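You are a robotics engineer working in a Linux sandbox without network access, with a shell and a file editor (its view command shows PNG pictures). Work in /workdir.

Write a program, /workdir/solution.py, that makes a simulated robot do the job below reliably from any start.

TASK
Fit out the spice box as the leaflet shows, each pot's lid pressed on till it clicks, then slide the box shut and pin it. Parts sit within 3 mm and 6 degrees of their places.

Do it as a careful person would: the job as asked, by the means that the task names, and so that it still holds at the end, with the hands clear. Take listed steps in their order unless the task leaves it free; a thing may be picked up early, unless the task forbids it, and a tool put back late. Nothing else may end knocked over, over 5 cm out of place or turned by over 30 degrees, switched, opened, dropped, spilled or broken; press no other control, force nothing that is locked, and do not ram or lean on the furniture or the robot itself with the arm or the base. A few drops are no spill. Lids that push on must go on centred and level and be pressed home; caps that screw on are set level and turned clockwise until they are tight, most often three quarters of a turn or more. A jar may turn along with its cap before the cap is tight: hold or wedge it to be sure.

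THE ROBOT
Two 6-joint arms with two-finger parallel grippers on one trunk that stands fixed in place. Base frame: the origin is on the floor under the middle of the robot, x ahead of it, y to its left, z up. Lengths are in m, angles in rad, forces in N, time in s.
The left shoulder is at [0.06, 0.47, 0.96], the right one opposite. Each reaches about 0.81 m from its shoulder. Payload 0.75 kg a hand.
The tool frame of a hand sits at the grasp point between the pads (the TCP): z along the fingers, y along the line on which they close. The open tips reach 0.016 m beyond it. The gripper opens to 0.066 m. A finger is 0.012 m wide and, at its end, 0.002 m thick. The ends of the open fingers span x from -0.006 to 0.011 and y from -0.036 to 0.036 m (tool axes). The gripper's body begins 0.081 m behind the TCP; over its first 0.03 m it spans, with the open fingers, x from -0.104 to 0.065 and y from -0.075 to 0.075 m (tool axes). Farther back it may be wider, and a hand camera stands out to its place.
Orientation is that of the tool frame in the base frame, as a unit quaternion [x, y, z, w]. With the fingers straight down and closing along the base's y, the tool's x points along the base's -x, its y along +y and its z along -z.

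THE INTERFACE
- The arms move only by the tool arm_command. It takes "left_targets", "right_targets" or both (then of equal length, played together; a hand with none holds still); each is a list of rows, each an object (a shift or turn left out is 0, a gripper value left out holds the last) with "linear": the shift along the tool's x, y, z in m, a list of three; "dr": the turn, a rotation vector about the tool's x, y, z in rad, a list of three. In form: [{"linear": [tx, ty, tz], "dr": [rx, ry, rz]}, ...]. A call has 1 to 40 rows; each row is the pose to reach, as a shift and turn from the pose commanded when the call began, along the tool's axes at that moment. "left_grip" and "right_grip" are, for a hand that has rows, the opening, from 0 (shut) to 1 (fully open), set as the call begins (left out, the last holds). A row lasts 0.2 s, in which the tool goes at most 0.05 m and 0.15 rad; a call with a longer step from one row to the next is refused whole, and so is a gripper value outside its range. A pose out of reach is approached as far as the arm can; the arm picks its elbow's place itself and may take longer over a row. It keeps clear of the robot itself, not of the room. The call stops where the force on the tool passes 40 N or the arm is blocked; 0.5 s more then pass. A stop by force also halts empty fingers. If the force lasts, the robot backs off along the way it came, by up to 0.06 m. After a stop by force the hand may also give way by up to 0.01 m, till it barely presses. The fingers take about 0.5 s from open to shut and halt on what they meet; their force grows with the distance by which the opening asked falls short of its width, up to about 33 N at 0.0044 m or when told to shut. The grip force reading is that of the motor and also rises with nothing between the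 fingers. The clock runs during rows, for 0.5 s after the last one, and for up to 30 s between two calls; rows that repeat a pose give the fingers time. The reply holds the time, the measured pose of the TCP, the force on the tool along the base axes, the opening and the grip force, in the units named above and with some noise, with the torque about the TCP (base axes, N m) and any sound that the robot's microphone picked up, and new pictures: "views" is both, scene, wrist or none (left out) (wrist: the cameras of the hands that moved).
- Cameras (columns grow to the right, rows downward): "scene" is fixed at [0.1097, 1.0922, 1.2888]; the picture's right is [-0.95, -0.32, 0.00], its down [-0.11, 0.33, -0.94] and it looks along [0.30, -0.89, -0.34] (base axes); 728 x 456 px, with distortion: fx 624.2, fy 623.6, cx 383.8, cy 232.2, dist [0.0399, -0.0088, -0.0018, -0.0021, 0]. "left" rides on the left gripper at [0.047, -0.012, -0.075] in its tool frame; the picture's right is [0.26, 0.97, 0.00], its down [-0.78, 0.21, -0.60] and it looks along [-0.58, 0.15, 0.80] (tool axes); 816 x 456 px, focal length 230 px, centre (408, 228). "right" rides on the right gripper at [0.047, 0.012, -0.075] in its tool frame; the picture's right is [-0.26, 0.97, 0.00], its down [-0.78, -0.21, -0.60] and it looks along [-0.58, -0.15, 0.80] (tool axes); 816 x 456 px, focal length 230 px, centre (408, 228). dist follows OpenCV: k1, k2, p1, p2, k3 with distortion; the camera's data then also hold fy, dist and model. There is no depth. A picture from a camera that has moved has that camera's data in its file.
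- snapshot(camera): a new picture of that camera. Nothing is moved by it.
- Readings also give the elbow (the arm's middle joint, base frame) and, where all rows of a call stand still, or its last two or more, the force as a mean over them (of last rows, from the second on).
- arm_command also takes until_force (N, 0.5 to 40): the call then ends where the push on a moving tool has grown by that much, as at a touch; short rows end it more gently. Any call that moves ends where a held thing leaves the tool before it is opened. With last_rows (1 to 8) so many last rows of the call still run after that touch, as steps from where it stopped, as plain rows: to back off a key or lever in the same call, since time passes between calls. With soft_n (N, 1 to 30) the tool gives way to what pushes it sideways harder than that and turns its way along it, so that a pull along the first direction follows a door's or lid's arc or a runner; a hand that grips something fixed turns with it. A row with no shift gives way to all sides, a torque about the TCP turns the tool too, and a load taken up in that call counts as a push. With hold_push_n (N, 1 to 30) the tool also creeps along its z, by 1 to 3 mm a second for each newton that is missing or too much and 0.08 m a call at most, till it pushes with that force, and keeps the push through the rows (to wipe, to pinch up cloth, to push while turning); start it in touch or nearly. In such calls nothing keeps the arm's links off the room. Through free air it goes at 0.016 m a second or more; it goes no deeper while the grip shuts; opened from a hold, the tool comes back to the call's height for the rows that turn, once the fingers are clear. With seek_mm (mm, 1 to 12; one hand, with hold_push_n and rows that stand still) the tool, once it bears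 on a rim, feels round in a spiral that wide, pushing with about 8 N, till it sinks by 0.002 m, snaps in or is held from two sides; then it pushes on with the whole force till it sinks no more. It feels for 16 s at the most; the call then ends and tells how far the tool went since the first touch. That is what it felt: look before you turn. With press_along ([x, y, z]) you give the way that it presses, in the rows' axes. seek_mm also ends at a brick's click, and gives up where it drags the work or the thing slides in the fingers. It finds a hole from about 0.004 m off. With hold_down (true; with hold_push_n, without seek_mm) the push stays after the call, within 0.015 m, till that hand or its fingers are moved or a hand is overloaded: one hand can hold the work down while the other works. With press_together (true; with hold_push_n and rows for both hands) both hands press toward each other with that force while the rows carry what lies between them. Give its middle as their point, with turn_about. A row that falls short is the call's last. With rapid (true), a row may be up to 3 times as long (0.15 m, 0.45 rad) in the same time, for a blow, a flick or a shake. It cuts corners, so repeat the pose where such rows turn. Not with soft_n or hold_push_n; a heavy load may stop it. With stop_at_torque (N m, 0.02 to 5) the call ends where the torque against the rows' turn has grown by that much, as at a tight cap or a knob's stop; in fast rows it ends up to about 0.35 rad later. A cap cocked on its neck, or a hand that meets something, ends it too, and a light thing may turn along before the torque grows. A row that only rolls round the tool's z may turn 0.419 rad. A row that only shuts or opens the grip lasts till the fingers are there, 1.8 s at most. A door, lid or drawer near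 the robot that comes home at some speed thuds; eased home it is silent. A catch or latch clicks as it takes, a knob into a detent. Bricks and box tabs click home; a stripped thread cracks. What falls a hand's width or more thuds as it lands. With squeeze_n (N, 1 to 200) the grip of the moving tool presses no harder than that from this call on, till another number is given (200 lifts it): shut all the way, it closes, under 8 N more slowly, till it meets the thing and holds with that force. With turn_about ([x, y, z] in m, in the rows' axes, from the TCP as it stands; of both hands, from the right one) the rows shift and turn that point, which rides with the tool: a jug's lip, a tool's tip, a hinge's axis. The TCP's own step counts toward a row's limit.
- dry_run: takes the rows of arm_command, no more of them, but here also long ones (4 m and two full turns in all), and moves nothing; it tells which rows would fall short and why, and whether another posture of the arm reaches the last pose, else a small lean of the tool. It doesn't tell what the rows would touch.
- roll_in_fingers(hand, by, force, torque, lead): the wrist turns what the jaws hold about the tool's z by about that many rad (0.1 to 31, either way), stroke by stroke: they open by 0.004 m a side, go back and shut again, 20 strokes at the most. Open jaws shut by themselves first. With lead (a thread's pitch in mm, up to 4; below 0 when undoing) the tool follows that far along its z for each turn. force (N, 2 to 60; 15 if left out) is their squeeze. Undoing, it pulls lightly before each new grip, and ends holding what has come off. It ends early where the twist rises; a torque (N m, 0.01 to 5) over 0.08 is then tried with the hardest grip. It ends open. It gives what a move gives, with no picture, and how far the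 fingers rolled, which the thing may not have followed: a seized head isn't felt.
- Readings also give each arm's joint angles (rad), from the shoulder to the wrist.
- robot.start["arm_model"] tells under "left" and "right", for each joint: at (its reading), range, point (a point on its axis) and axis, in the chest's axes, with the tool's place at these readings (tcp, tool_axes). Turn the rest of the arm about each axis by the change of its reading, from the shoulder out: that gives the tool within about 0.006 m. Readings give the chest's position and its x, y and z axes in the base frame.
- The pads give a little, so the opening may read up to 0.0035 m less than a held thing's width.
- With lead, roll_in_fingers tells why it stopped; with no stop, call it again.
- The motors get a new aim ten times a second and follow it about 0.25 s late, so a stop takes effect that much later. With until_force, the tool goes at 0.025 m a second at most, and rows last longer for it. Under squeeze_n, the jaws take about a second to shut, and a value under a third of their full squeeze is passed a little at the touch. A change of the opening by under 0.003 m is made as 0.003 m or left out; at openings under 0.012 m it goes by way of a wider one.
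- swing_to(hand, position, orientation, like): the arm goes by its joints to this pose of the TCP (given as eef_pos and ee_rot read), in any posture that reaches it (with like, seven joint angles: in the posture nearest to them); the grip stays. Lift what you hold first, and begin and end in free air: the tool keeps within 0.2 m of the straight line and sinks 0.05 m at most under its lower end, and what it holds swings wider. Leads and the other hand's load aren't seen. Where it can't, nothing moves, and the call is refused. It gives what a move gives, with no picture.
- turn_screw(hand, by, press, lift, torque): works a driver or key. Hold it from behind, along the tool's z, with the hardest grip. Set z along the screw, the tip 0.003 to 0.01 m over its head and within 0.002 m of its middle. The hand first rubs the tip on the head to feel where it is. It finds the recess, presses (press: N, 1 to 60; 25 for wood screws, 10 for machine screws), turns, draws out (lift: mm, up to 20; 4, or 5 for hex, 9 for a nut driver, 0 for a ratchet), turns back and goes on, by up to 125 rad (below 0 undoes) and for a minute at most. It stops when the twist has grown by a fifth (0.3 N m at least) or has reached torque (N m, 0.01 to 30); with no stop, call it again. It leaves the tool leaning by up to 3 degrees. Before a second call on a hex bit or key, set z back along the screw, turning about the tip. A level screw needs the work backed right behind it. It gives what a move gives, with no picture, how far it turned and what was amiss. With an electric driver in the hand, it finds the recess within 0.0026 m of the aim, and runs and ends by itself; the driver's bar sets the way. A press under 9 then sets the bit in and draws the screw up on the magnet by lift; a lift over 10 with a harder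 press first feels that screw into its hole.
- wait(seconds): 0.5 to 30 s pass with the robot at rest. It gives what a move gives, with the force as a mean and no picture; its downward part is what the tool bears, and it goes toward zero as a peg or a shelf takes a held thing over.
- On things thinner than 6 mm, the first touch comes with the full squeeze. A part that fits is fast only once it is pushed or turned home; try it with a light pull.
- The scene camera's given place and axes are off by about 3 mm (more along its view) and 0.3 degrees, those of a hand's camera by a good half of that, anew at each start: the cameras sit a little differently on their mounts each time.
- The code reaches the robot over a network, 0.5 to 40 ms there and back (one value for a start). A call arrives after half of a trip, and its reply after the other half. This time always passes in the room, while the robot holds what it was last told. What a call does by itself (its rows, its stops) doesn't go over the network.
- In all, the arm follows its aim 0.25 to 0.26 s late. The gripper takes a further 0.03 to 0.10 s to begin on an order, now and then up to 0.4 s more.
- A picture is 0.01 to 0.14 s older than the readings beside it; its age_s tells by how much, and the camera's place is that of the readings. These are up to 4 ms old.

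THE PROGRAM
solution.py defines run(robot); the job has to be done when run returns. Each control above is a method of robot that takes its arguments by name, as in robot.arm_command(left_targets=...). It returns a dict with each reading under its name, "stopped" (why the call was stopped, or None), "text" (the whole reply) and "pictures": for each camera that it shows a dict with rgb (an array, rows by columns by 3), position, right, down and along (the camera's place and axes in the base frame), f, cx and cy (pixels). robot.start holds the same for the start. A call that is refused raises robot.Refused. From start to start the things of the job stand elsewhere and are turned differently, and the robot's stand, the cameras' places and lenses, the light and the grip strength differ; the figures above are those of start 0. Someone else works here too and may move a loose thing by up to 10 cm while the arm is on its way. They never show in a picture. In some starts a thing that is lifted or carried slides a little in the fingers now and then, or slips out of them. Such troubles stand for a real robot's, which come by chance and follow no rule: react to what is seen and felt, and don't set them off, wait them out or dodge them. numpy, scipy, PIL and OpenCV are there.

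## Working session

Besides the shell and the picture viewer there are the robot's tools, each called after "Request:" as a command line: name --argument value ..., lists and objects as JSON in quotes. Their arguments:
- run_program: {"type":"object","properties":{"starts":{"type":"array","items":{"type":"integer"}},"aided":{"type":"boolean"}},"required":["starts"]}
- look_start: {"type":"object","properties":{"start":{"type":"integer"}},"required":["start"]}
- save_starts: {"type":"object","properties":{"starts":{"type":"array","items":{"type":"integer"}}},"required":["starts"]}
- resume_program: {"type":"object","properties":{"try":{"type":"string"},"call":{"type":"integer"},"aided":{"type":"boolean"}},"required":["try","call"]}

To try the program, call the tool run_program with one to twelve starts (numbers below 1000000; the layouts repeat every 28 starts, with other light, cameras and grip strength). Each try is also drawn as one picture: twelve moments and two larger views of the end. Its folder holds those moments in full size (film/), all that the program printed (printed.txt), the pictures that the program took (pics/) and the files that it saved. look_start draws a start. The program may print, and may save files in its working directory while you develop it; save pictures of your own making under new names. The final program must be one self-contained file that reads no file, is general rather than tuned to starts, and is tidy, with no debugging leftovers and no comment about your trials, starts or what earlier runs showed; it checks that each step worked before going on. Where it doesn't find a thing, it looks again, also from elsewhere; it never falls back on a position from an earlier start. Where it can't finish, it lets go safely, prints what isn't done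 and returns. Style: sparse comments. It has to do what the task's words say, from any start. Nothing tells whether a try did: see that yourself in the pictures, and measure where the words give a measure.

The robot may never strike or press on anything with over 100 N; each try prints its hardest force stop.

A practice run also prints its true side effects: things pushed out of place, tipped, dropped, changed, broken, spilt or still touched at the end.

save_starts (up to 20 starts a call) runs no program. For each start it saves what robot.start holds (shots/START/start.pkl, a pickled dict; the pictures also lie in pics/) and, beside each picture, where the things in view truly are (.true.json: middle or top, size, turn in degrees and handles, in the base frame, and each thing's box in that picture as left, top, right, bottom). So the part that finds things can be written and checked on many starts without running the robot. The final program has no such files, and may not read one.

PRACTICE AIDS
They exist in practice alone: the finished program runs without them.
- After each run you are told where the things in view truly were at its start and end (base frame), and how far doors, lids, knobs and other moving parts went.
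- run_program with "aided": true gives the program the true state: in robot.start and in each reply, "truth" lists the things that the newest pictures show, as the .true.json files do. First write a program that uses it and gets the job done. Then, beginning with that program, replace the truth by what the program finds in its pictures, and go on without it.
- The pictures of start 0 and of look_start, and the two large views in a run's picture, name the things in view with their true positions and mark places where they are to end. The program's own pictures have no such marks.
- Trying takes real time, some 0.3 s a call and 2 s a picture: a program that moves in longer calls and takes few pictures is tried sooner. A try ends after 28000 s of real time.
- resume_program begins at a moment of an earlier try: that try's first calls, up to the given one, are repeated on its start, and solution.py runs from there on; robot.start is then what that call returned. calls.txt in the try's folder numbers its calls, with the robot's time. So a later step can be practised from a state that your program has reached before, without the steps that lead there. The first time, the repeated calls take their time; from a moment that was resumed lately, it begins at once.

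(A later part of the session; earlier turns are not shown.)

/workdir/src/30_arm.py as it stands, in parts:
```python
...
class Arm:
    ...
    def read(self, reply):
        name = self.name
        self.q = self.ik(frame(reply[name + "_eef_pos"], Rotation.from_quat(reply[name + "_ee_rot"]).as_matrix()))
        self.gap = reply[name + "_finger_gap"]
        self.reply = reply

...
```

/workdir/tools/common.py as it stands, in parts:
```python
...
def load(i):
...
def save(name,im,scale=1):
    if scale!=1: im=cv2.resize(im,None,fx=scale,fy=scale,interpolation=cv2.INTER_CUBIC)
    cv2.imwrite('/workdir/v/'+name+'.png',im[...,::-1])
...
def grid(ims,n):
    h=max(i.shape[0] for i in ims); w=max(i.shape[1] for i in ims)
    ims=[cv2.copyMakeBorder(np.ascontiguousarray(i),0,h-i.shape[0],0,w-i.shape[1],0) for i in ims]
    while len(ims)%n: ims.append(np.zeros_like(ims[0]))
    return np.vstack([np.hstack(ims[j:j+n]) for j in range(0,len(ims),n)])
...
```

```bash
cd /workdir && cat src/55_room.py src/60_job.py
```

```text
# ---------------------------------------------------------------- making room

LEANS = (0, 0.15, 0.3, 0.45, 0.6, 0.75, 0.9, 1.0)
FLIPS = (0, np.pi)


def pin_grip(flip, lean, roll=0.0, aside=0.0, skew=None):
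    """A grip on the lying pin's head, rolled about it or off centre (mm); or on its shaft, which the jaws then turn by `skew`."""
    if skew is None:
        turn = frame((0, aside * MM, 0), rot((0, 0, roll)))
        return Grip((15.5, 0, 8.3), flip, lean, 14, 28, 22, 2 * abs(roll) + abs(aside) / 5, PIN_LYING, -2 if aside else 2, turn[None])
    pivot = inv(PIN_LYING) @ frame((-6 * MM, 0, 0))
    turn = pivot @ upright(0, 0, 0, skew) @ inv(pivot)
    return Grip((-6, 0, 6.5), flip, lean, 5.8, 18 + 24 * abs(skew), 14, 1 + abs(skew), PIN_LYING, 2, turn[None])


# Grips to carry each kind of thing with.
CARRY = {
    "box": [Grip(point, yaw + flip, lean, 9, 30, 22) for flip in FLIPS for lean in LEANS[:5]
            for point, yaw in [((x, y, 50), 0) for x in (-22, 17) for y in (-66.5, 66.5)] + [((-69, y, 50), np.pi / 2) for y in (-20, 20)]],
    "sliding lid": [Grip((64, 0, 10 + 4 * lean), side * np.pi / 2, lean, 14, 30, 24) for side in (-1, 1) for lean in LEANS[:6]],
    "pot": [Grip((0, 0, 17), 0, lean, 50, 66, 62, turns=TURNS) for lean in LEANS],
    "pot lid": [Grip((0, 0, 13 + 3 * np.cos(lean) + 5 * np.sin(lean)), 0, lean, 14, 30, 20, tight=1.5, turns=TURNS) for lean in LEANS],
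    "pin": [pin_grip(flip, lean, *way) for lean in LEANS for flip in FLIPS
            for way in [(roll, aside) for roll in (0, -0.1, 0.1, -0.22, 0.22) for aside in (0, -6.5, 6.5)]
            + [(0, 0, skew) for skew in (-0.7, -0.35, 0, 0.35, 0.7)]]}


class Mover(Hands):
    """Rearranges the loose things on the table."""

    def loose(self):
        return [t for t in self.world.things if t.kind in CARRY and t.place is not None]

    def zone(self, thing, height):
        """Points of a thing, and those of the hand that will come for it, up to a height above the table."""
        P = [thing.points()]
        if thing.kind in CARRY and thing.kind != "box":
            for way in self.ways(thing, CARRY[thing.kind], self.arms, self.loose(), 0)[:1]:
                P.append(apply(thing.pose @ way.turn @ way.grip.tool, hand_points(way.grip.opening)))
        P = np.vstack(P)
        return P[(P[:, 2] < TABLE + height) | (np.arange(len(P)) < len(thing.shape.points))]

    def relocate(self, thing, merit, extra=np.zeros((0, 3)), reserved=None, gain=0.3):
        """Carry a thing to the spot that `merit` finds cheapest, or first something that lies there; False if nothing is gained.

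        extra are points in the thing's frame that need room as well; reserved are points on the table to keep away from.
        """
        world, rest = self.world, thing.rests[0]
        xs, ys = np.arange(world.corner[0] + 0.03, 0.68, 0.018), np.arange(world.corner[1] + 0.03, 0.42, 0.018)
        bases = (np.array([upright(x, y, TABLE) for x in xs for y in ys])[:, None] @ TURNS[:24 if thing.turns else 1]).reshape(-1, 4, 4)
        inside = world.on_table(placed(bases, footprint(thing.points(rest), 0.02)))
        bases = np.vstack([[thing.pose @ inv(thing.rest)], bases[inside > 0.012]])
        costs = merit(bases @ rest) + np.r_[0, (5 if thing.turns else 15) * np.maximum(0.06 - inside[inside > 0.012], 0)]
        keep = np.union1d(0, np.argsort(costs + np.linalg.norm(bases[:, :3, 3] - bases[0, :3, 3], axis=1))[:6000])
        bases, costs = bases[keep], costs[keep]

        own = footprint(np.vstack([thing.points(rest), apply(rest, extra)]))
        P, height = placed(bases, own), thing.points(rest)[:, 2].max() + 0.01
        others = [t for t in world.things if t.place is not None and t is not thing]
        fixed = [apply(world.stand, spots((-0.01, STAND_SIZE[0]), (-STAND_HALF, STAND_HALF), 0))] + [reserved] * (reserved is not None)
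        gaps = np.array([distance_from(outline, P) for outline in [self.zone(t, height) for t in others] + fixed])
        crowding = np.where(gaps > 0.008, 25 * np.maximum(0.03 - gaps, 0), np.inf)
        movable = [t for t in others if t.kind in CARRY and t.kind != "box" and reserved is None]
        present = costs[0] + crowding[:, 0].sum()
        if np.isfinite(present) and present < (costs + np.minimum(crowding, 2.0).sum(0)).min() + gain:
            return False

        ways = self.ways(thing, CARRY[thing.kind], self.arms, spare=2.5)
        if not ways:
            return self.unblock(thing)
        goals = bases[:, None] @ TURNS[:1 if thing.turns else 24:2] @ rest
        costs = costs + np.linalg.norm(bases[:, :3, 3] - bases[0, :3, 3], axis=1)
        carry = np.min([way.cost + way.arm.strain(goals @ way.grip.tool).min(1) for way in ways[:24]], 0)
        while True:
            price = np.array([2.0 if t in movable else np.inf for t in others] + [np.inf] * len(fixed))[:, None]
            total = costs + np.minimum(crowding, price).sum(0)
            total[(total > present - gain) | (np.arange(len(total)) == 0)] = np.inf
            best = (total + carry).argmin()
            offenders = [t for t, cost in zip(others, crowding[:, best]) if cost > 2.0]
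            if not offenders or np.isinf(total[best]):
                break
            if self.stow(offenders[0], P[best]):
                return True
            movable.remove(offenders[0])
        total[np.isinf(crowding).any(0)] = np.inf
        some = np.argsort(total + carry)[:300]
        goals = goals[some].reshape(-1, 4, 4)
        way, k = self.plan(thing, ways, goals, np.repeat(total[some], len(goals) // len(some)))
        self.note("relocate", thing.name, "present %.2f" % present, way and (way.arm.name, round(way.cost, 2), round(way.grip.cost, 2), twist(goals[k] @ inv(rest))[[0, 1, 5]] * 1000, "total %.2f" % total[some][k * len(some) // len(goals)]))
        if way and self.take(thing, way):
            self.lift(way.arm)
            self.put_down(way.arm, goals[k])
        return way is not None

    def ease(self, poses, grips, arms):
        """How hard it is to take a thing at these poses; beyond reach it grows with the distance."""
        cost = np.min([arm.strain(poses[:, None] @ grip.turns[::3] @ grip.tool).min(1) + grip.cost for arm in arms for grip in grips], 0)
        far = np.min([np.linalg.norm(poses[:, :2, 3] - arm.shoulder[:2], axis=1) for arm in arms], 0)
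        return np.where(np.isfinite(cost), 2 * cost, 20 * far)

    def stow(self, thing, reserved):
        """Move a thing out of the way."""
        grips = [grip for grip in CARRY[thing.kind] if grip.cost < 0.5]
        arms = [self.right] if thing.turns else self.arms
        return self.relocate(thing, lambda poses: self.ease(poses, grips, arms) / 2, reserved=reserved)

    def unblock(self, thing):
        """Move a neighbour that keeps the hand from a thing."""
        others = [t for t in self.loose() if t is not thing and t not in self.waiting]
        for way in self.ways(thing, CARRY[thing.kind], self.arms, others, 0)[:1]:
            Q = apply(thing.pose @ way.turn @ way.grip.tool, hand_points(way.grip.opening))
            for other in sorted(others, key=lambda t: t.shape.distance(apply(inv(t.pose), Q)))[:2]:
                self.waiting.append(thing)
                try:
                    if self.stow(other, np.vstack([thing.points(), Q[Q[:, 2] < other.points()[:, 2].max() + 0.01]])):
                        return True
                finally:
                    self.waiting.pop()
        return False
# ---------------------------------------------------------------- the job

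FLOOR, GROOVE, LID_ON_POT = 0.0063, 0.057, 0.026
SHUT = upright(0.0025, 0, GROOVE)
PINNED = upright(0.0665, 0, 0.0445)
NOSE = (-0.071, 0, 0)

# Grips to fit each kind of thing with.
FIT = {
    "divider": [Grip((x, 0, 29), flip, lean, 4, 20, 12, abs(x) * 0.01) for x in (-32, -20, 20, 32) for flip in FLIPS for lean in LEANS[:4]],
    "pot": [Grip((0, y, 28.5), 0, lean, 4, 16, 8, tight=-1, turns=TURNS) for y in (-23, 23) for lean in LEANS[:2]],
    "pot lid": CARRY["pot lid"][:2],
    "sliding lid": [Grip((64, 0, 10 + 4 * lean), side * np.pi / 2, lean, 14, 30, 24, 1.0 * (side > 0)) for side in (-1, 1) for lean in LEANS[:2]],
    "pin": [pin_grip(0, -0.6, roll) for roll in (0, -0.1, 0.1)]}


def cell(colour, z, out=0.032):
    x, y = COLOUR_CELLS[colour]
    return upright(-0.0025 + out * x, out * y, z)


class Job(Mover):
    def __init__(self, robot):
        super().__init__(robot)
        self.box, self.waiting = self.things["box"], []

    def get_ready(self):
        world, rack = self.world, self.things["rack"]
        self.survey()
        for thing in (rack, self.box):
            self.find(thing)
        rack.shape = rack_shape(False)
        for name, x in (("lower divider", -0.02), ("upper divider", 0.02)):
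            T = rack.pose @ upright(x, 0, 0, np.pi / 2)
            world.lay(self.things[name], (*T[:2, 3], yaw_of(T)), 0.002, 0.01)
            self.things[name].trust = 3

    def station(self, poses):
        """How hard it is for the right hand to work on the box at these poses."""
        arm = self.right
        far = np.linalg.norm(poses[:, :2, 3] - arm.shoulder[:2], axis=1)
        cost, near = 20 * far, far < 0.55
        ends = poses[near, None] @ [SHUT, shifted(SHUT, (0.15, 0, 0))]
        slide = np.min([arm.strain(ends @ grip.tool).max(1) + grip.cost for grip in FIT["sliding lid"]], 0)
        pin = arm.strain(poses[near, None] @ PINNED @ TURNS[::2] @ FIT["pin"][0].tool).min(1)
        overhang = self.world.on_table(ends[:, 1:, :3, 3]) < 0.03
        cost[near] = np.minimum(cost[near], 15 * np.maximum(far[near] - 0.46, 0) + slide + 0.5 * pin + overhang)
        return cost + 4 * np.maximum(-0.3 - poses[:, 1, 3], 0)

    def stow(self, thing, reserved):
        return self.relocate(thing, self.station, reserved=reserved) if thing is self.box else super().stow(thing, reserved)

    def arrange(self):
        """Know where everything is, and have the box where the right hand can work on it."""
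        for thing in self.world.things:
            if not thing.known:
                self.find(thing)
        loaded = len(self.family(self.box)) > 1
        for _ in range(8):
            if loaded and self.station(self.box.pose[None])[0] < 4 or not self.relocate(self.box, self.station, gain=0.7):
                return

    def fetch(self, thing, seats):
        """Get a thing into the right hand with a grip that suits one of the seats in the box."""
        arm, grips = self.right, FIT[thing.kind]
        for _ in range(10):
            self.arrange()
            way, _ = self.plan(thing, self.ways(thing, grips, [arm]), self.box.pose @ seats)
            self.note("fetch", thing.name, way and (round(way.cost, 2), round(way.grip.cost, 2)))
            if thing in self.loose() and (way is None or way.cost > 2) and self.bring(thing):
                continue
            if way is None:
                break
            if self.take(thing, way):
                return self.lift(arm)
        raise Trouble(f"the {thing.name} could not be taken")

    def bring(self, thing):
        grips = FIT[thing.kind]
        hand = apply(grips[0].tool, hand_points(grips[0].opening))
        low = hand[apply(thing.rests[0], hand)[:, 2] < 0.075] if thing.turns else hand[:0]
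        return self.relocate(thing, lambda poses: self.ease(poses, grips, [self.right]), low, gain=0.5)

    def hover(self, seats, height):
        """Carry the held thing to above the best of the seats, with the box in sight; returns that seat."""
        arm, box = self.right, self.box
        for _ in range(4):
            planned = box.pose
            _, k = self.plan(arm.held, [Way(0, arm, arm.hold, None)], planned @ seats)
            if k is None:
                break
            self.travel(arm, self.hand_for(arm, planned @ seats[k], height))
            if box not in self.look(arm, [box]).seen:
                self.find(box)
            elif within(planned, box.pose, 0.008, 0.1):
                return seats[k]
        raise Trouble(f"the {arm.held.name} could not be brought over the box")

    def insert(self, seats, heights):
        """Lower the held thing into the box in stages, looking between them; returns the seat."""
        arm, box = self.right, self.box
        for _ in range(3):
            seat = self.hover(seats, heights[0])
            for height in heights[1:]:
                if not self.steer(arm, above(box.pose @ seat, height), height=3 * MM):
                    self.note("stuck")
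                    break
                view = self.look(arm)
                self.note("rel", height, self.offset(seat) * 1000, box in view.seen)
            else:
                return seat
            arm.move(above(arm.pose, heights[0] - self.offset(seat)[2]))
        raise Trouble(f"the {arm.held.name} does not go in")

    def offset(self, seat):
        return twist(inv(self.box.pose @ seat) @ self.right.held.pose)

    def press(self, seat, forces, until_heard=False):
        """Push the held thing down on to its seat, harder and harder; whether it is there."""
        arm, heard = self.right, self.right.heard
        goal = self.hand_for(arm, self.box.pose @ seat)
        for force in forces:
            arm.push(goal, -force * UP)
            self.note("push", force, arm.error(goal) * 1000)
            if until_heard and arm.heard > heard:
                break
        arm.push(goal, 0 * UP)
        self.look(arm)
        self.note("pressed", self.offset(seat) * 1000)
        return self.offset(seat)[2] < 2 * MM

    def confirm(self, thing, seat, play):
        """Check that a part that was let go sits in its seat."""
        if thing not in self.look(self.right, [self.box, thing]).seen:
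            self.find(thing)
        self.note("confirm", thing.name, thing.holder and (thing.local[:3, 3] - seat[:3, 3]) * 1000)
        if thing.holder is not self.box or np.linalg.norm((thing.local - seat)[:2, 3]) > play:
            raise Trouble(f"the {thing.name} is not in its place")

    def fit_divider(self, name, yaw):
        divider, seats = self.things[name], upright(-0.0025, 0, FLOOR, yaw) @ TURNS[::12]
        self.fetch(divider, seats)
        seat = self.insert(seats, (0.085, 0.07, 0.045, 0.03, 0.01))
        if not self.press(seat, (2,)) and not self.press(seat, (6, 12)):
            raise Trouble(f"the {name} does not go down")
        self.let_go(self.right, self.box)
        self.confirm(divider, seat, 3 * MM)

    def set_pot(self, colour):
        pot, seats = self.things[f"{colour} pot"], cell(colour, FLOOR, 0.0335) @ TURNS
        self.fetch(pot, seats)
        seat = self.insert(seats, (0.08, 0.045, 0.01))
        self.right.move(self.hand_for(self.right, self.box.pose @ seat, -0.001), step=0.005)
        self.let_go(self.right, self.box)
        self.confirm(pot, seat, 8 * MM)

    def press_lid(self, colour):
        arm, box, pot, lid = self.right, self.box, self.things[f"{colour} pot"], self.things[f"{colour} pot lid"]
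        seats = upright(*pot.local[:2, 3], FLOOR + LID_ON_POT) @ TURNS
        self.fetch(lid, seats)
        heard = arm.heard
        seat = self.insert(seats, (0.055, 0.03, 0.01, 0.003))
        home = self.press(seat, (8, 14, 20, 26), True)
        if not home and arm.heard == heard:
            raise Trouble(f"the {lid.name} did not click")
        seat = frame(cell(colour, FLOOR + LID_ON_POT)[:3, 3], seat[:3, :3])
        for _ in range(3):
            if np.hypot(*self.offset(seat)[:2]) > 0.9 * MM:
                self.steer(arm, box.pose @ seat, side=0.5 * MM)
                self.look(arm)
                self.note("centred", self.offset(seat) * 1000)
        self.let_go(arm, box)
        pot.local = upright(*lid.local[:2, 3], FLOOR)
        self.confirm(lid, seat, 2.5 * MM)

    def slide_shut(self):
        arm, box, cover = self.right, self.box, self.things["sliding lid"]
        outside = shifted(SHUT, (0.15, 0, 0.0025))
        self.fetch(cover, outside[None])
        self.hover(outside[None], 0.0)
        for x, z in ((0.147, 2.5), (0.144, 2.5), (0.135, 1.5), (0.12, 0.3), (0.09, 0), (0.05, 0), (0.015, 0), (0, 0), (-0.001, 0)):
            before = box.place.copy()
            self.steer(arm, box.pose @ shifted(SHUT, (x, 0, z * MM)), NOSE, side=1.0 * MM, height=1.0 * MM)
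            view = self.look(arm, [box])
            self.note("slide", x, self.offset(SHUT) * 1000, box in view.seen, (box.place - before) * 1000)
        self.let_go(arm, box)
        self.confirm(cover, SHUT, 2.5 * MM)

    def pin_it(self):
        arm, pin = self.right, self.things["pin"]
        self.fetch(pin, PINNED @ TURNS)
        seat = self.insert(PINNED @ TURNS, (0.05, 0.036, 0.033, 0.025, 0.015, 0.003))
        if not self.press(seat, (4, 8, 14)):
            raise Trouble("the pin does not go down")
        self.let_go(arm, self.box)
        self.confirm(pin, seat, 3 * MM)

    def persist(self, step, *arguments):
        """Try a step until it works; returns the last trouble if it does not."""
        for _ in range(6):
            try:
                self.recover()
                return step(*arguments)
            except Trouble as trouble:
                last = trouble
                self.note("TROUBLE", trouble)
        return last

    def withdraw(self):
        for arm in self.arms:
            self.park(arm)

    def steps(self):
        steps = [("find the parts", self.get_ready),
                 ("fit the lower divider", self.fit_divider, "lower divider", 0),
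                 ("fit the upper divider", self.fit_divider, "upper divider", np.pi / 2)]
        steps += [(f"set in the {colour} pot", self.set_pot, colour) for colour in COLOUR_CELLS]
        steps += [(f"press on the {colour} lid", self.press_lid, colour) for colour in COLOUR_CELLS]
        return steps + [("slide the box shut", self.slide_shut), ("pin it", self.pin_it)]


def run(robot):
    job = Job(robot)
    steps = job.steps()
    for k, (_, *step) in enumerate(steps):
        trouble = job.persist(*step)
        if trouble:
            print(f"Gave up: {trouble}. Not done: {', '.join(name for name, *_ in steps[k:])}.")
            break
    job.persist(job.withdraw)
```

```bash
cd /workdir && cat tools/dev.py whole.py tools/build.py tools/sub.py tools/off.py tools/show.py; ls runs v tools
```

```text
import pickle, traceback, time
np.set_printoptions(suppress=True,linewidth=170,precision=1)
class Tap:
    def __init__(s,robot): s.r=robot; s.start=robot.start; s.Refused=robot.Refused; s.log=[]; s.tag=''; s.n=0
    def __getattr__(s,k):
        def f(**kw):
            rep=getattr(s.r,k)(**kw); s.n+=1; s.log.append((s.tag,{a:b for a,b in rep.items() if a!='pictures'},{'call':k}))
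            odd=[l for l in rep['text'].split('\n') if not l.startswith(('clock','left','right','chest')) and l.strip()]
            if odd or rep['stopped']: NOTE('   >>',rep['stopped'],odd)
            return rep
        return f
    def dump(s): pickle.dump((s.start,s.log,VIEWS),open('log.pkl','wb'))
VIEWS=[]; TAP=[]
def NOTE(*w):
    with open('notes.txt','a') as f: print('[%d v%d]'%(TAP[0].n,len(VIEWS)-1),*w,file=f)
Hands.note=World.note=lambda s,*w:NOTE(*w)
_look=Hands.look
def look(s,arm,*a,**k):
    VIEWS.append(None); v=_look(s,arm,*a,**k); b=inv(v.camera)
    VIEWS[-1]=dict(png=cv2.imencode('.png',v.rgb)[1],hand=arm.name,q=v.q,offset=arm.offset,mount=arm.mount,gap=arm.gap,tone=arm.table_tone,X={t.name:b@t.pose for t in s.world.things if t.known},held=arm.held and arm.held.name,seen=[t.name for t in v.seen],n=TAP[0].n,truth=arm.reply.get('truth'))
    return v
Hands.look=look
def tapped(fn):
    def run(robot):
        r=Tap(robot); TAP[:]=[r]; t0=time.time()
        try: fn(r)
        except Exception: NOTE(traceback.format_exc()); print(traceback.format_exc()[-400:])
        finally: NOTE('real %.0f s'%(time.time()-t0)); r.dump()
    return run

RESUME=None
def CHECK(H,name):
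    ref=lambda o:('@',o.name) if isinstance(o,(Thing,Arm)) else ('G',dict(o.__dict__)) if isinstance(o,Grip) else None if isinstance(o,tuple) else o
    pack=lambda o,skip:{k:ref(v) for k,v in o.__dict__.items() if k not in skip}
    S=dict(start={k:v for k,v in H.robot.start.items() if k in('arm_model','chest position') or k.startswith(('left','right'))},n=TAP[0].n,
      things={t.name:pack(t,('shape','rests','least','turns','sides')) for t in H.world.things},arms={a.name:pack(a,('robot',))|{'reply':{k:v for k,v in a.reply.items() if k not in('pictures','arm_model')}} for a in H.arms},
      world=pack(H.world,('arms','things')),job=pack(H,('robot','left','right','arms','world','things')))
    pickle.dump(S,open('ck_%s.pkl'%name,'wb')); NOTE('CHECK',name)
def BEGIN(robot,cls):
    if RESUME is None: return cls(robot)
    import base64
    S=pickle.loads(base64.b64decode(RESUME)); robot.start=S['start']; robot.n=S['n']; H=cls(robot); N={**H.things,'left':H.left,'right':H.right}
    def val(v):
        if isinstance(v,tuple) and len(v)==2 and isinstance(v[0],str):
            if v[0]=='@': return N[v[1]]
            if v[0]=='G': g=Grip.__new__(Grip); g.__dict__.update(v[1]); return g
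        return v
    for o,d in [(N[k],d) for k,d in {**S['things'],**S['arms']}.items()]+[(H.world,S['world']),(H,S['job'])]:
        for k,v in d.items(): setattr(o,k,val(v))
    if H.at: H.things['rack'].shape=rack_shape(False)
    return H
@tapped
def run(robot):
    job=BEGIN(robot,Job); steps=job.steps(); first=getattr(job,'at',0)
    for k,(name,*step) in list(enumerate(steps))[first:]:
        job.at=k; NOTE('=====',name); CHECK(job,'%02d'%k)
        trouble=job.persist(*step)
        if trouble:
            print('GAVE UP',name,trouble); break
    job.persist(job.withdraw)
    print('troubles:',[l.split('TROUBLE')[1].strip() for l in open('notes.txt') if 'TROUBLE' in l])
import sys,glob,base64,pickle
s=''.join(open(f).read().rstrip('\n')+'\n\n\n' for f in sorted(glob.glob('/workdir/src/*.py'))).rstrip('\n')+'\n'
for f in sys.argv[1:]:
    if f.endswith('.pkl'):
        f=glob.glob(f)[0]; b=open(f,'rb').read(); s+='\nRESUME=%r\n'%base64.b64encode(b); print('resume',f.split('/')[-2],'call',pickle.loads(b)['n'])
    else: s+='\n\n'+open(f).read()
open('/workdir/solution.py','w').write(s); compile(s,'solution.py','exec'); print(len(s.split('\n')),'lines')
def sub(f,a,b):
    import glob
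    f=glob.glob('/workdir/src/%s*'%f)[0]; s=open(f).read(); assert s.count(a)==1,(f,a,s.count(a)); open(f,'w').write(s.replace(a,b))
def cut(f,a,b,new):
    import glob
    f=glob.glob('/workdir/src/%s*'%f)[0]; s=open(f).read(); assert s.count(a)==1,(f,a,s.count(a)); i=s.index(a); j=s.index(b,i+1) if b else len(s); open(f,'w').write(s[:i]+new+s[j:])
exec(open('/workdir/tools/lib.py').read()); exec(open('/workdir/tools/dev.py').read())
import base64
NOTE=print; Hands.note=lambda s,*w:print(*w)
def restore(f):
    global RESUME
    RESUME=base64.b64encode(open(glob.glob('/workdir/runs/'+f)[0],'rb').read()); return BEGIN(Fake(None),Job)
exec(open('/workdir/tools/lib.py').read())
def devviews(run):
    st,L,VS=rlog(run); th={t.name:t for t in make_things()}; out=[]
    for d in VS:
        if d is None: out.append(None); continue
        a=Arm(Fake(st),d['hand']); a.q,a.offset,a.mount,a.gap,a.table_tone=d['q'],d['offset'],d['mount'],d['gap'],d['tone']
        v=View(a,cv2.imdecode(d['png'],1)); v.d=d; out.append(v)
    return st,L,out,th
if __name__=='__main__':
    st,L,V,th=devviews(sys.argv[1]); ims=[]; plain='-p' in sys.argv; full='-f' in sys.argv
    for k in [int(a) for a in sys.argv[2:] if a[0]!='-' or a[1].isdigit()]:
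        v=V[k]; it=[] if plain else [(th[n].shape,X) for n,X in v.d['X'].items()]
        im=draw(v,it,1,.7,mask=False) if full else draw(v,it,2,.7,crop=((408,150),820,600),mask=False)
        cv2.putText(im,'v%d'%k,(5,20),0,.7,(255,255,255),2); ims.append(im)
    save('a',grid(ims,2))
runs:
002_start1
004_start2
005_start13
006_start0
006_start4
006_start8
006_start9
007_start14
007_start19
007_start20
007_start3
008_start29
008_start30
008_start33
008_start34
008_start35
008_start38
008_start39
008_start40
009_start30
010_start30
011_start30
012_start30
013_start30
014_start30
015_start30
016_start56
016_start65

tools:
build.py
common.py
dev.py
ev_survey.py
explib.py
fingers.py
fit0.py
lib.py
off.py
show.py
sim.py
sub.py

v:
a.png
a14.png
a19.png
a20.png
a3.png
armerr.pkl
b.png
boxviews.pkl
fingers.pkl
off.pkl
rackviews.pkl
s007_start14.png
s007_start19.png
s007_start20.png
s007_start3.png
s008_start29.png
s008_start30.png
s008_start33.png
s008_start34.png
s008_start35.png
s008_start38.png
s008_start39.png
s008_start40.png
sc0.png
sc12.png
sc18.png
sc24.png
sc6.png
sim0.txt
sim1.txt
sim10.txt
sim11.txt
sim12.txt
sim13.txt
sim14.txt
sim15.txt
sim16.txt
sim17.txt
sim18.txt
sim19.txt
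sim2.txt
sim20.txt
sim21.txt
sim22.txt
sim23.txt
sim24.txt
sim25.txt
sim26.txt
sim27.txt
sim3.txt
sim4.txt
sim5.txt
sim6.txt
sim7.txt
sim8.txt
sim9.txt
spy.pkl
```

View /workdir/start0/pics/000_scene.png

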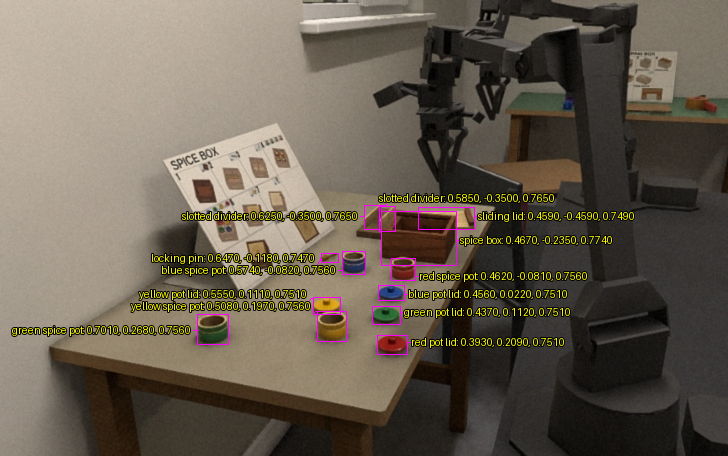

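```bash
cd /workdir && cat tools/lib.py tools/sim.py; head -70 runs/016_start56/notes.txt
```

```text
import sys,glob,time
sys.path.insert(0,'/workdir/tools')
for f in sorted(glob.glob('/workdir/src/*.py')): exec(compile(open(f).read(),f,'exec'))
from common import *
np.set_printoptions(suppress=True,linewidth=170,precision=2)
class Fake:
    def __init__(s,st): s.start=st
def draw(view,items,s=2,gam=.8,crop=None,mask=True):
    """items: (shape,X[,others])"""
    im=cv2.resize(((view.rgb/255.)**gam*255).astype('u1'),None,fx=s,fy=s,interpolation=cv2.INTER_CUBIC)
    if mask:
        m=cv2.resize(view.free,None,fx=s,fy=s,interpolation=cv2.INTER_NEAREST); cv2.drawContours(im,cv2.findContours(m,cv2.RETR_LIST,cv2.CHAIN_APPROX_NONE)[0],-1,(255,0,255),1)
    for it in items:
        sh,X=it[:2]; P,T,_=sh.edges(inv(X)[:3,3]); ok=view.visible(X,P,[(sh,X)]+[o[:2] for o in items if o is not it])
        for q in project(apply(X,P[ok])): cv2.circle(im,tuple(np.round(((q+.5)*s-.5)*16).astype(int)),12,(0,255,255),-1,cv2.LINE_AA,4)
    if crop is not None:
        c,w,h=crop; x=int(np.clip(c[0]*s-w/2,0,im.shape[1]-w)); y=int(np.clip(c[1]*s-h/2,0,im.shape[0]-h)); im=im[y:y+h,x:x+w]
    return im
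def cov(*s): return np.diag(np.array(s,float)**2)
def shapefit(views,maker,par,free,iters=8):
    """views: [view,X]"""
    par=dict(par); m=len(free)
    for it in range(iters):
        sh=maker(**par); H=np.eye(m+6*len(views)); H[m:,m:]*=1e3; g=np.zeros(len(H)); rs=[]
        alt=[maker(**{**par,k:par[k]+1e-4}) for k in free]
        for j,(v,X,*oth) in enumerate(views):
            eye=inv(X)[:3,3]; P,T,_=sh.edges(eye); ok=v.visible(X,P,[(sh,X)]+oth); C=apply(X,P[ok])
            n,J3=image_motion(X[:3,:3],C,T[ok]@X[:3,:3].T); off,w=v.peaks(project(C),n,3)
            e=w*np.exp(-.5*(off/(1.5 if it<iters/2 else .7))**2); k=e.argmax(1); r=np.arange(len(k)); ww=e[r,k]; o=off[r,k]
            J=np.zeros((len(k),len(H))); J[:,m+6*j:m+6*j+6]=np.c_[J3,np.cross(P[ok],J3)]
            for i,a in enumerate(alt):
                P2,_,_=a.edges(eye)
                if len(P2)==len(P): J[:,i]=((P2-P)[ok]*J3).sum(1)/1e-4
            H+=J.T@(ww[:,None]*J); g+=J.T@(ww*o); rs.append(ww.mean())
        d=np.linalg.solve(H,g)
        for i,k in enumerate(free): par[k]+=d[i]
        for j,v in enumerate(views): v[1]=v[1]@nudge(d[m+6*j:m+6*j+6])
    print({k:round(float(v),2) for k,v in par.items()},np.round(rs,2))
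    return par
def truth_of(T):
    out={}
    for t in T:
        n=t['name']
        n={'spice box':'box','locking pin':'pin'}.get(n,n).replace('spice pot','pot')
        if 'rack' in n: n='rack'
        if 'sliding' in n: n='sliding lid'
        out[n]=t
    return out
def drawworld(w,v,s=1,**k):
    b=inv(v.camera); return draw(v,[(t.shape,b@t.pose) for t in w.things if t.known],s,**k)
def survey_data(run):
    st,L=rlog(run); A={h:Arm(Fake(st),h) for h in('left','right')}; T=list(st['truth'])
    S=[(list(r['pictures'])[0],r) for tag,r,c in L if tag=='survey']
    for h,r in S: T+=r['truth']
    for h,a in A.items(): calibrate_camera(a,[(st['pictures'][h]['rgb'],.0661)])
    return st,A,S,truth_of(T[::-1]),T
def truth_world(A,tr,T,i):
    w=World(list(A.values()),make_things()); th={t.name:t for t in w.things}
    for t in w.things:
        if t.name in tr and t.name!='rack':
            c=tr[t.name]; w.lay(t,(*c['centre'][:2],(c['yaw']+(-90 if t.name=='pin' else 0))*DEG),.003 if t.name=='pin' else .0005,.008)
    xs=sorted({tuple(t['centre'][:2]) for t in T if 'divider' in t['name']})
    w.lay(th['rack'],(*np.mean(xs,0),0),.0005,.002)
    th['lower divider'].put_in(th['rack'],upright(-.02,0,.006,np.pi/2)); th['upper divider'].put_in(th['rack'],upright(.02,0,.006,np.pi/2))
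    return w,th
RUNS=sorted(d.split('/')[-1] for d in glob.glob('/workdir/runs/00[78]_*'))
"""kinematic dry run of the planner: python3 tools/sim.py [-v] [-m] layouts"""
exec(open('/workdir/tools/lib.py').read())
from multiprocessing import Pool
import traceback
cv2.setNumThreads(1)
STANDS={14:(.729,-.18,0),19:(.768,.057,1),20:(.759,-.15,3),3:(.774,-.108,-2),1:(.807,-.18,1),2:(.778,-.13,-6),5:(.756,-.23,5),6:(.818,-.142,1),7:(.774,-.083,1),10:(.765,-.161,-3),11:(.824,-.12,0),12:(.827,-.075,1),22:(.768,-.067,4),24:(.755,-.086,-5)}
VERB='-v' in sys.argv; MOVE='-m' in sys.argv
class V: pass
def one(seed):
    i=seed%28; st,th=load(i); rng=np.random.default_rng(seed); log=[]; pics=[]; cnt=dict(calls=0,looks=0,takes=0,moved=0)
    tr=truth_of([t for t in th.values()]); 
    class R: start=st; Refused=KeyError
    def send(s,aims,gap=None,**o):
        q=aims[-1].copy()
        for _ in range(5): q=aims[-1]+s.sag(q)
        s.q=q; s.sent=aims[-1]; cnt['calls']+=1
        if gap is not None: s.gap=gap or J.width-.0012
    def follow(s,path,gap=None): send(s,[path[-1]-s.sag(path[-1])],gap)
    def push(s,T,f,rows=4): s.heard+=1; follow(s,[s.ik(T)])
    Arm.send=send; Arm.follow=follow; Arm.trim=lambda *a,**k:None; Arm.push=push
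    class S(Job):
        def note(s,*w):
            if w[0] in('relocate','TROUBLE','fetch','MOVED'): log.append(' '.join(str(x) for x in w))
        def look(s,arm,seek=(),gap=None):
            v=V(); v.felt=True; cnt['looks']+=1
            if MOVE and len(seek)==1 and seek[0].place is not None and seek[0].kind in CARRY and rng.random()<.04 and not arm.held:
                t=seek[0]
                for _ in range(50):
                    a=rng.uniform(0,7); p=t.place+np.r_[rng.uniform(.04,.1)*heading(a)[:2],rng.uniform(-.5,.5)*bool(t.turns)]; P=footprint(t.points(t.lying(p)))
                    if s.world.on_table(P)>.01 and all(distance_from(o.points(),P)>.015 for o in s.world.things if o.place is not None and o is not t) and s.world.clearance(P+TABLE*UP,s.world.things)>.01:
                        t.place=p; s.note('MOVED',t.name,p*1000); cnt['moved']+=1; break
            v.seen=[t for t in s.world.things if t.known]; return v
        def travel(s,arm,goal,gap=None):
            try: return super().travel(arm,goal,gap)
            except Trouble:
                log.append('  NOWAY %s from %s z %.3f to %s z %.3f up %s held %s'%(arm.name,arm.q,arm.pose[2,3],arm.ik(goal),goal[2,3],arm.ik(above(goal,.1)),arm.held and arm.held.name)); raise
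        def take(s,t,way):
            s.width=way.grip.width; cnt['takes']+=1; snap(t,way); return super().take(t,way)
        def survey(s):
            w=s.world; xs=sorted(tuple(t['centre'][:2]) for n,t in th.items() if 'divider' in n); c=np.mean(xs,0)
            for t in w.things:
                if t.name in tr and t.name!='rack':
                    k=tr[t.name]; w.lay(t,(*k['centre'][:2],(k['yaw']+(-90 if t.name=='pin' else 0))*DEG),.001,.01)
            w.lay(s.things['rack'],(*c,0),.001,.01); w.corner=c-(.255,.28)
            x,y,a=STANDS.get(i,(c[0]+.215,c[1]+.2,0)); w.stand=upright(x,y,TABLE,a*DEG)@frame((-.0965,0,0))
    def snap(t=None,way=None):
        I=np.full((250,420,3),255,'u1'); f=lambda P:np.int32(np.c_[(0.45-P[:,1])*380,(0.9-P[:,0])*380]); w=J.world
        for o in w.things:
            if o.known: cv2.polylines(I,[cv2.convexHull(f(o.points()))],True,{'red':(255,0,0),'green':(0,160,0),'blue':(0,0,255),'yellow':(200,200,0)}.get(o.name.split()[0],(0,0,0)),1+(o.kind=='pot'))
            if o.known and o.name in('box','sliding lid'): cv2.polylines(I,[f(apply(o.pose,[(0,0,0),(.07,0,0)]))],False,(255,0,255))
        cv2.polylines(I,[f(apply(w.stand,[(0,-.21,0),(0,.21,0)])),f(np.array([(.9,w.corner[1]),w.corner,(w.corner[0],.45)]))],False,(120,120,120))
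        if way:
            Q=apply(t.pose@way.turn@way.grip.tool,hand_points(way.grip.opening)); cv2.polylines(I,[cv2.convexHull(f(Q[Q[:,2]<TABLE+.075]))],True,(255,140,0)); cv2.putText(I,'%s %s'%(t.name,way.arm.name),(5,15),0,.45,(0,0,0))
        pics.append(I)
    J=S(R); t0=time.time(); res='ok'
    try:
        for name,*step in J.steps():
            log.append('== '+name); tr_=J.persist(*step)
            if tr_: res='FAIL %s: %s'%(name,tr_); break
        J.withdraw()
    except Exception: res='EXC '+traceback.format_exc()
    snap()
    if VERB: save('a',grid(pics[:20],4)); print('\n'.join(log))
    open('/workdir/v/sim%d.txt'%seed,'w').write('\n'.join(log))
    return '%d %s %.0fs %s box moves %d troubles %d box %s'%(seed,res,time.time()-t0,cnt,sum(l.startswith('relocate box') and 'None' not in l for l in log),sum('TROUBLE' in l for l in log),np.round(J.box.pose[:2,3]*1000).tolist()+[round(yaw_of(J.box.pose)/DEG)])
if __name__=='__main__':
    a=[int(x) for x in sys.argv[1:] if x[0]!='-'] or range(28)
    for o in (map(one,a) if len(a)==1 else Pool(2).imap(one,a)): print(o,flush=True)
[0 v-1] ===== find the parts
[0 v-1] CHECK 00
[51 v25] ===== fit the lower divider
[51 v25] CHECK 01
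[51 v25] relocate box present inf ('right', np.float64(0.05), 0.0, array([  450.,  -302., -1309.]), 'total 2.40')
[53 v26] take box False [0. 0. 0. 0. 0. 0.]
[56 v27] relocate box present inf ('right', np.float64(0.04), 0.0, array([  450.,  -302., -1309.]), 'total 2.49')
[58 v28] take box True [0.1 0.5 0.  0.  0.  0.6]
[60 v29] take box True [0.2 0.6 0.  0.  0.  0.6]
[61 v29] err [ 0.3 -0.3  0.8  0.2  0.4 -1.9]
[62 v29] gap 8.5 [ 0.3 -0.1  1.1 -1.2  1.7 -1.9]
[64 v30] feel box q 0.77 0.77 seen 0.33 gap 8.5 [ -0.4  -0.3  -0.4 -11.1  -2.2  -1.6]
[66 v31] feel box q 0.74 0.74 seen 0.33 gap 8.5 [ -0.   -0.2  -0.4 -13.5  -4.8  -3.5]
[73 v31] fetch lower divider (np.float64(0.45), 0.2)
[75 v32] take lower divider True [-0.  -0.6  0.   0.   0.   0.3]
[80 v33] take lower divider True [ 0.1 -0.7  0.   0.   0.   0.7]
[81 v33] err [ 0.6 -0.1 -0.9  0.8  1.1 -2.1]
[82 v33] gap 2.8 [ 0.6 -0.1 -0.4 -0.7 -0.3 -2.1]
[84 v34] feel lower divider q 0.85 0.85 seen 0.35 gap 2.8 [-0.1 -0.1 -0.2  1.1  5.6 -0.5]
[86 v35] feel lower divider q 0.90 0.90 seen 0.35 gap 2.8 [-0.1 -0.1 -0.4 -1.1  5.1  0.1]
[88 v36] feel lower divider q 0.89 0.90 seen 0.35 gap 2.8 [-0.1 -0.1 -0.5 -2.2  4.7  0.9]
[88 v36] rel 0.07 [-0.6  0.3 69.6  1.7 -2.5  0.7] True
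[90 v37] feel lower divider q 0.90 0.90 seen 0.35 gap 2.8 [-0.1 -0.1 -0.5 -3.   6.  -0.1]
[90 v37] rel 0.045 [-0.1  0.7 44.6  0.9  0.5 -0.7] True
[92 v38] feel lower divider q 0.89 0.91 seen 0.35 gap 2.8 [-0.  -0.  -0.6 -1.3  5.2  0.2]
[92 v38] rel 0.03 [ 0.2  0.4 29.5 -0.8 -0.2 -1. ] True
[94 v39] feel lower divider q 0.85 0.90 seen 0.35 gap 2.8 [ 0.4 -0.  -0.7 -2.3 19.9  2.1]
[94 v39] rel 0.01 [-1.  -0.3  9.8  1.7 16.8 -2.8] True
[95 v39] push 2 [ 0.3  0.5 -0.9  9.   6.   2.8]
[97 v40] feel lower divider q 0.86 0.91 seen 0.35 gap 2.8 [ 0.2 -0.  -0.8 -2.1 12.6  1. ]
[97 v40] pressed [-0.3  0.5  1.9  3.4 -4.  -1.8]
[100 v41] locate lower divider q 0.87 seen 0.74 like 0.56 [-0.2  0.1  0.1  2.6  0.7  2. ]
[100 v41] confirm lower divider [ 0.5 -0.6  2. ]
[100 v41] ===== fit the upper divider
[100 v41] CHECK 02
[101 v41] fetch upper divider (np.float64(0.96), 0.2)
[104 v42] take upper divider True [-0.1  0.3  0.   0.   0.  -0.6]
[108 v43] take upper divider True [-0.2  0.4  0.   0.   0.  -1. ]
[113 v43] err [ 0.3  1.   3.3  2.6 -0.8  2.5]
[114 v43] gap 2.8 [ 1.   1.   1.9  2.6 -3.6  2.4]
[116 v44] feel upper divider q 0.97 0.98 seen 0.37 gap 2.8 [-0.   0.2 -0.4 -3.1 11.8  2. ]
[118 v45] feel upper divider q 0.95 0.96 seen 0.37 gap 2.8 [-0.2  0.2 -0.6  1.5 16.7  5.3]
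[120 v46] feel upper divider q 0.95 0.97 seen 0.37 gap 2.8 [-0.2  0.2 -0.6  1.3 17.1  5. ]
[120 v46] rel 0.07 [-0.3 -0.3 70.1  2.1 -2.5  5.8] True
[122 v47] feel upper divider q 0.95 0.97 seen 0.37 gap 2.8 [-0.2  0.2 -0.7  1.4 18.8  4.4]
[122 v47] rel 0.045 [ 0.2 -0.4 45.2  0.8 -4.9  0.1] True
[124 v48] feel upper divider q 0.94 0.96 seen 0.37 gap 2.8 [-0.3  0.3 -0.7  1.5 19.2  4.4]
[124 v48] rel 0.03 [-0.  -0.6 30.7  1.4 -2.6  0.4] True
[126 v49] feel upper divider q 0.87 0.98 seen 0.38 gap 2.8 [ -0.3   0.5  -1.6 135.1  16.9   2.2]
[126 v49] rel 0.01 [  0.1   4.4  11.7 134.7  -0.4   2.7] True
[127 v49] push 2 [-0.6  0.8 -4.9  9.9  8.6 -6.8]
[129 v50] feel upper divider q 0.96 0.97 seen 0.36 gap 3.4 [ -0.3   0.8  -0.1 -12.2  17.5   5.1]
[129 v50] pressed [ -0.5   0.4   5.1  -4.2 -11.3   2.2]
[130 v50] push 6 [-1.1  0.2 -2.2  1.4  0.7 -5.5]
[131 v50] push 12 [ -1.    0.1  -2.2  10.9   8.3 -12.9]
[133 v51] feel upper divider q 0.96 0.98 seen 0.36 gap 3.4 [ -0.3   0.7  -0.2 -11.9  21.7   6.6]
[133 v51] pressed [-1.   0.7  2.6  4.9 -0.1  1.5]
[133 v51] TROUBLE the upper divider does not go down
[135 v52] feel upper divider q 0.97 0.97 seen 0.37 gap 2.8 [-0.1  0.1 -0.4  1.4 10.1 -1.1]
[137 v53] feel upper divider q 0.99 0.99 seen 0.38 gap 2.8 [-0.  -0.   0.   3.8  1.4 -3.3]
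[141 v53] fetch upper divider (np.float64(0.99), 0.2)
[143 v54] take upper divider True [-0.4  0.7  0.   0.   0.  -9.1]
[149 v55] take upper divider False [-0.4  0.8  0.   0.   0.  -9.8]
[151 v55] err [-0.4  0.2  0.5 -0.   1.7 -0.6]
[152 v55] gap 0.0 [-0.7 -0.2  0.7 -1.4  3.2 -0.6]
[153 v55] TROUBLE the fingers did not close on the upper divider as they should
[154 v55] fetch upper divider (np.float64(0.97), 0.2)
[156 v56] take upper divider True [-0.1  0.2  0.   0.   0.   0.3]
[160 v57] take upper divider False [-0.2  0.2  0.   0.   0.   0.1]
[165 v57] err [ 1.3  0.8 -1.7  2.8 -7.  -0.3]
```

```bash
cd /workdir && ls runs/016_start56 runs/016_start65 shots/0; ls runs/016_start56/pics | head -5; ls runs/016_start56/pics | wc -l; df -h /workdir | tail -1; cat shots/0/pics/000_scene.true.json | head -c 2500
```

```text
runs/016_start56:
calls.txt
ck_00.pkl
ck_01.pkl
ck_02.pkl
film
film.png
log.pkl
notes.txt
pics
printed.txt
solution.py

runs/016_start65:
calls.txt
ck_00.pkl
ck_01.pkl
ck_02.pkl
film
film.png
log.pkl
notes.txt
pics
printed.txt
solution.py

shots/0:
pics
start.pkl
000_left.json
000_left.png
000_right.json
000_right.png
000_scene.json
146
/dev/vda        252G  3.3G   78G   4% /
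{"time_s": 0.0, "things": [{"name": "spice box", "centre": [0.467, -0.235, 0.774], "size": [0.147, 0.142, 0.069], "yaw": 3.0, "tilt": 0, "foot_top_z": [0.74, 0.809], "box": [381, 211, 456, 265]}, {"name": "slotted divider", "centre": [0.585, -0.35, 0.765], "size": [0.123, 0.004, 0.038], "yaw": -90.0, "tilt": 0, "foot_top_z": [0.746, 0.784], "box": [379, 206, 395, 231]}, {"name": "slotted divider", "centre": [0.625, -0.35, 0.765], "size": [0.123, 0.004, 0.038], "yaw": -90.0, "tilt": 180, "foot_top_z": [0.746, 0.784], "box": [364, 205, 381, 229]}, {"name": "red spice pot", "centre": [0.462, -0.081, 0.756], "size": [0.05, 0.05, 0.032], "yaw": 21.0, "tilt": 0, "foot_top_z": [0.74, 0.772], "box": [391, 258, 415, 280]}, {"name": "yellow spice pot", "centre": [0.508, 0.197, 0.756], "size": [0.05, 0.05, 0.032], "yaw": -118.0, "tilt": 0, "foot_top_z": [0.74, 0.772], "box": [317, 311, 346, 341]}, {"name": "green spice pot", "centre": [0.701, 0.268, 0.756], "size": [0.05, 0.05, 0.032], "yaw": 33.0, "tilt": 0, "foot_top_z": [0.74, 0.772], "box": [197, 314, 228, 344]}, {"name": "blue spice pot", "centre": [0.574, -0.082, 0.756], "size": [0.05, 0.05, 0.032], "yaw": -138.0, "tilt": 0, "foot_top_z": [0.74, 0.772], "box": [342, 251, 365, 274]}, {"name": "sliding lid", "centre": [0.459, -0.459, 0.749], "size": [0.142, 0.131, 0.018], "yaw": -163.0, "tilt": 0, "foot_top_z": [0.74, 0.758], "box": [418, 207, 474, 229]}, {"name": "locking pin", "centre": [0.647, -0.118, 0.747], "size": [0.014, 0.014, 0.045], "yaw": 153.0, "tilt": 90, "foot_top_z": [0.74, 0.754], "box": [321, 253, 338, 262]}, {"name": "red pot lid", "centre": [0.393, 0.209, 0.751], "size": [0.05, 0.05, 0.022], "yaw": -176.0, "tilt": 0, "foot_top_z": [0.74, 0.762], "box": [377, 335, 407, 354]}, {"name": "yellow pot lid", "centre":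 [0.555, 0.111, 0.751], "size": [0.05, 0.05, 0.022], "yaw": 56.0, "tilt": 0, "foot_top_z": [0.74, 0.762], "box": [313, 297, 340, 314]}, {"name": "green pot lid", "centre": [0.437, 0.112, 0.751], "size": [0.05, 0.05, 0.022], "yaw": 103.0, "tilt": 0, "foot_top_z": [0.74, 0.762], "box": [372, 306, 400, 324]}, {"name": "blue pot lid", "centre": [0.456, 0.022, 0.751], "size": [0.05, 0.05, 0.022], "yaw": -163.0, "tilt": 0, "foot_top_z": [0.74, 0.762], "box": [378, 285, 404, 300]}]}
```

```bash
cd /workdir && cat tools/common.py | head -40; cat > /tmp/leaf.py <<'E'
exec(open('/workdir/tools/lib.py').read())
ims=[]
for i in range(28):
    st,th=load(i); im=st['pictures']['scene']['rgb']
    # leaflet = big bright blob
    ims.append(cv2.resize(im[60:330,60:400],None,fx=.8,fy=.8,interpolation=cv2.INTER_AREA))
save('a',grid(ims,7))
E
OMP_NUM_THREADS=1 python3 /tmp/leaf.py
```

```text
import pickle, json, numpy as np, cv2
def load(i):
    s=pickle.load(open(f'/workdir/shots/{i}/start.pkl','rb'))
    th={}
    for c in ['scene','left','right']:
        seen={}
        for t in json.load(open(f'/workdir/shots/{i}/pics/000_{c}.true.json'))['things']:
            n=t['name']
            if n=='slotted divider': n+=' %.3f %.3f'%tuple(t['centre'][:2])
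            th[n]=t
    return s,th
def save(name,im,scale=1):
    if scale!=1: im=cv2.resize(im,None,fx=scale,fy=scale,interpolation=cv2.INTER_CUBIC)
    cv2.imwrite('/workdir/v/'+name+'.png',im[...,::-1])
def rlog(d):
    import glob
    d=sorted(glob.glob('/workdir/runs/%s*'%d))[0]
    return pickle.load(open(d+'/log.pkl','rb'))
def grid(ims,n):
    h=max(i.shape[0] for i in ims); w=max(i.shape[1] for i in ims)
    ims=[cv2.copyMakeBorder(np.ascontiguousarray(i),0,h-i.shape[0],0,w-i.shape[1],0) for i in ims]
    while len(ims)%n: ims.append(np.zeros_like(ims[0]))
    return np.vstack([np.hstack(ims[j:j+n]) for j in range(0,len(ims),n)])
def scat(x,y,title='',c=None,xl=None,yl=None,W=280,H=240,line=False):
    x=np.array(x,float); y=np.array(y,float); I=np.full((H,W,3),255,'u1')
    xl=xl or (x.min()-1e-6,x.max()+1e-6); yl=yl or (y.min()-1e-6,y.max()+1e-6)
    X=lambda v:int(25+(v-xl[0])/(xl[1]-xl[0])*(W-35)); Y=lambda v:int(H-18-(v-yl[0])/(yl[1]-yl[0])*(H-35))
    for lim,hor in((xl,0),(yl,1)):
        s=10**np.floor(np.log10((lim[1]-lim[0])/3)); s*=5 if (lim[1]-lim[0])/s>15 else 2 if (lim[1]-lim[0])/s>7 else 1
        for v in np.arange(np.ceil(lim[0]/s),lim[1]/s+1e-9)*s:
            g=(120,)*3 if abs(v)<1e-12 else (220,)*3
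            if hor: cv2.line(I,(25,Y(v)),(W,Y(v)),g); cv2.putText(I,'%g'%v,(0,Y(v)+3),0,.33,(0,0,0))
            else: cv2.line(I,(X(v),12),(X(v),H-15),g); cv2.putText(I,'%g'%v,(X(v)-8,H-4),0,.33,(0,0,0))
    pal=[(200,0,0),(0,0,220),(0,150,0),(230,140,0),(150,0,180),(0,170,170),(90,90,90),(255,80,160)]
    for k,(a,b) in enumerate(zip(x,y)):
        cv2.circle(I,(X(a),Y(b)),2,pal[0 if c is None else int(c[k])%8],-1)
        if line and k and (c is None or c[k]==c[k-1]): cv2.line(I,(X(x[k-1]),Y(y[k-1])),(X(a),Y(b)),pal[0 if c is None else int(c[k])%8])
    cv2.putText(I,title,(30,10),0,.4,(0,0,0)); return I
```

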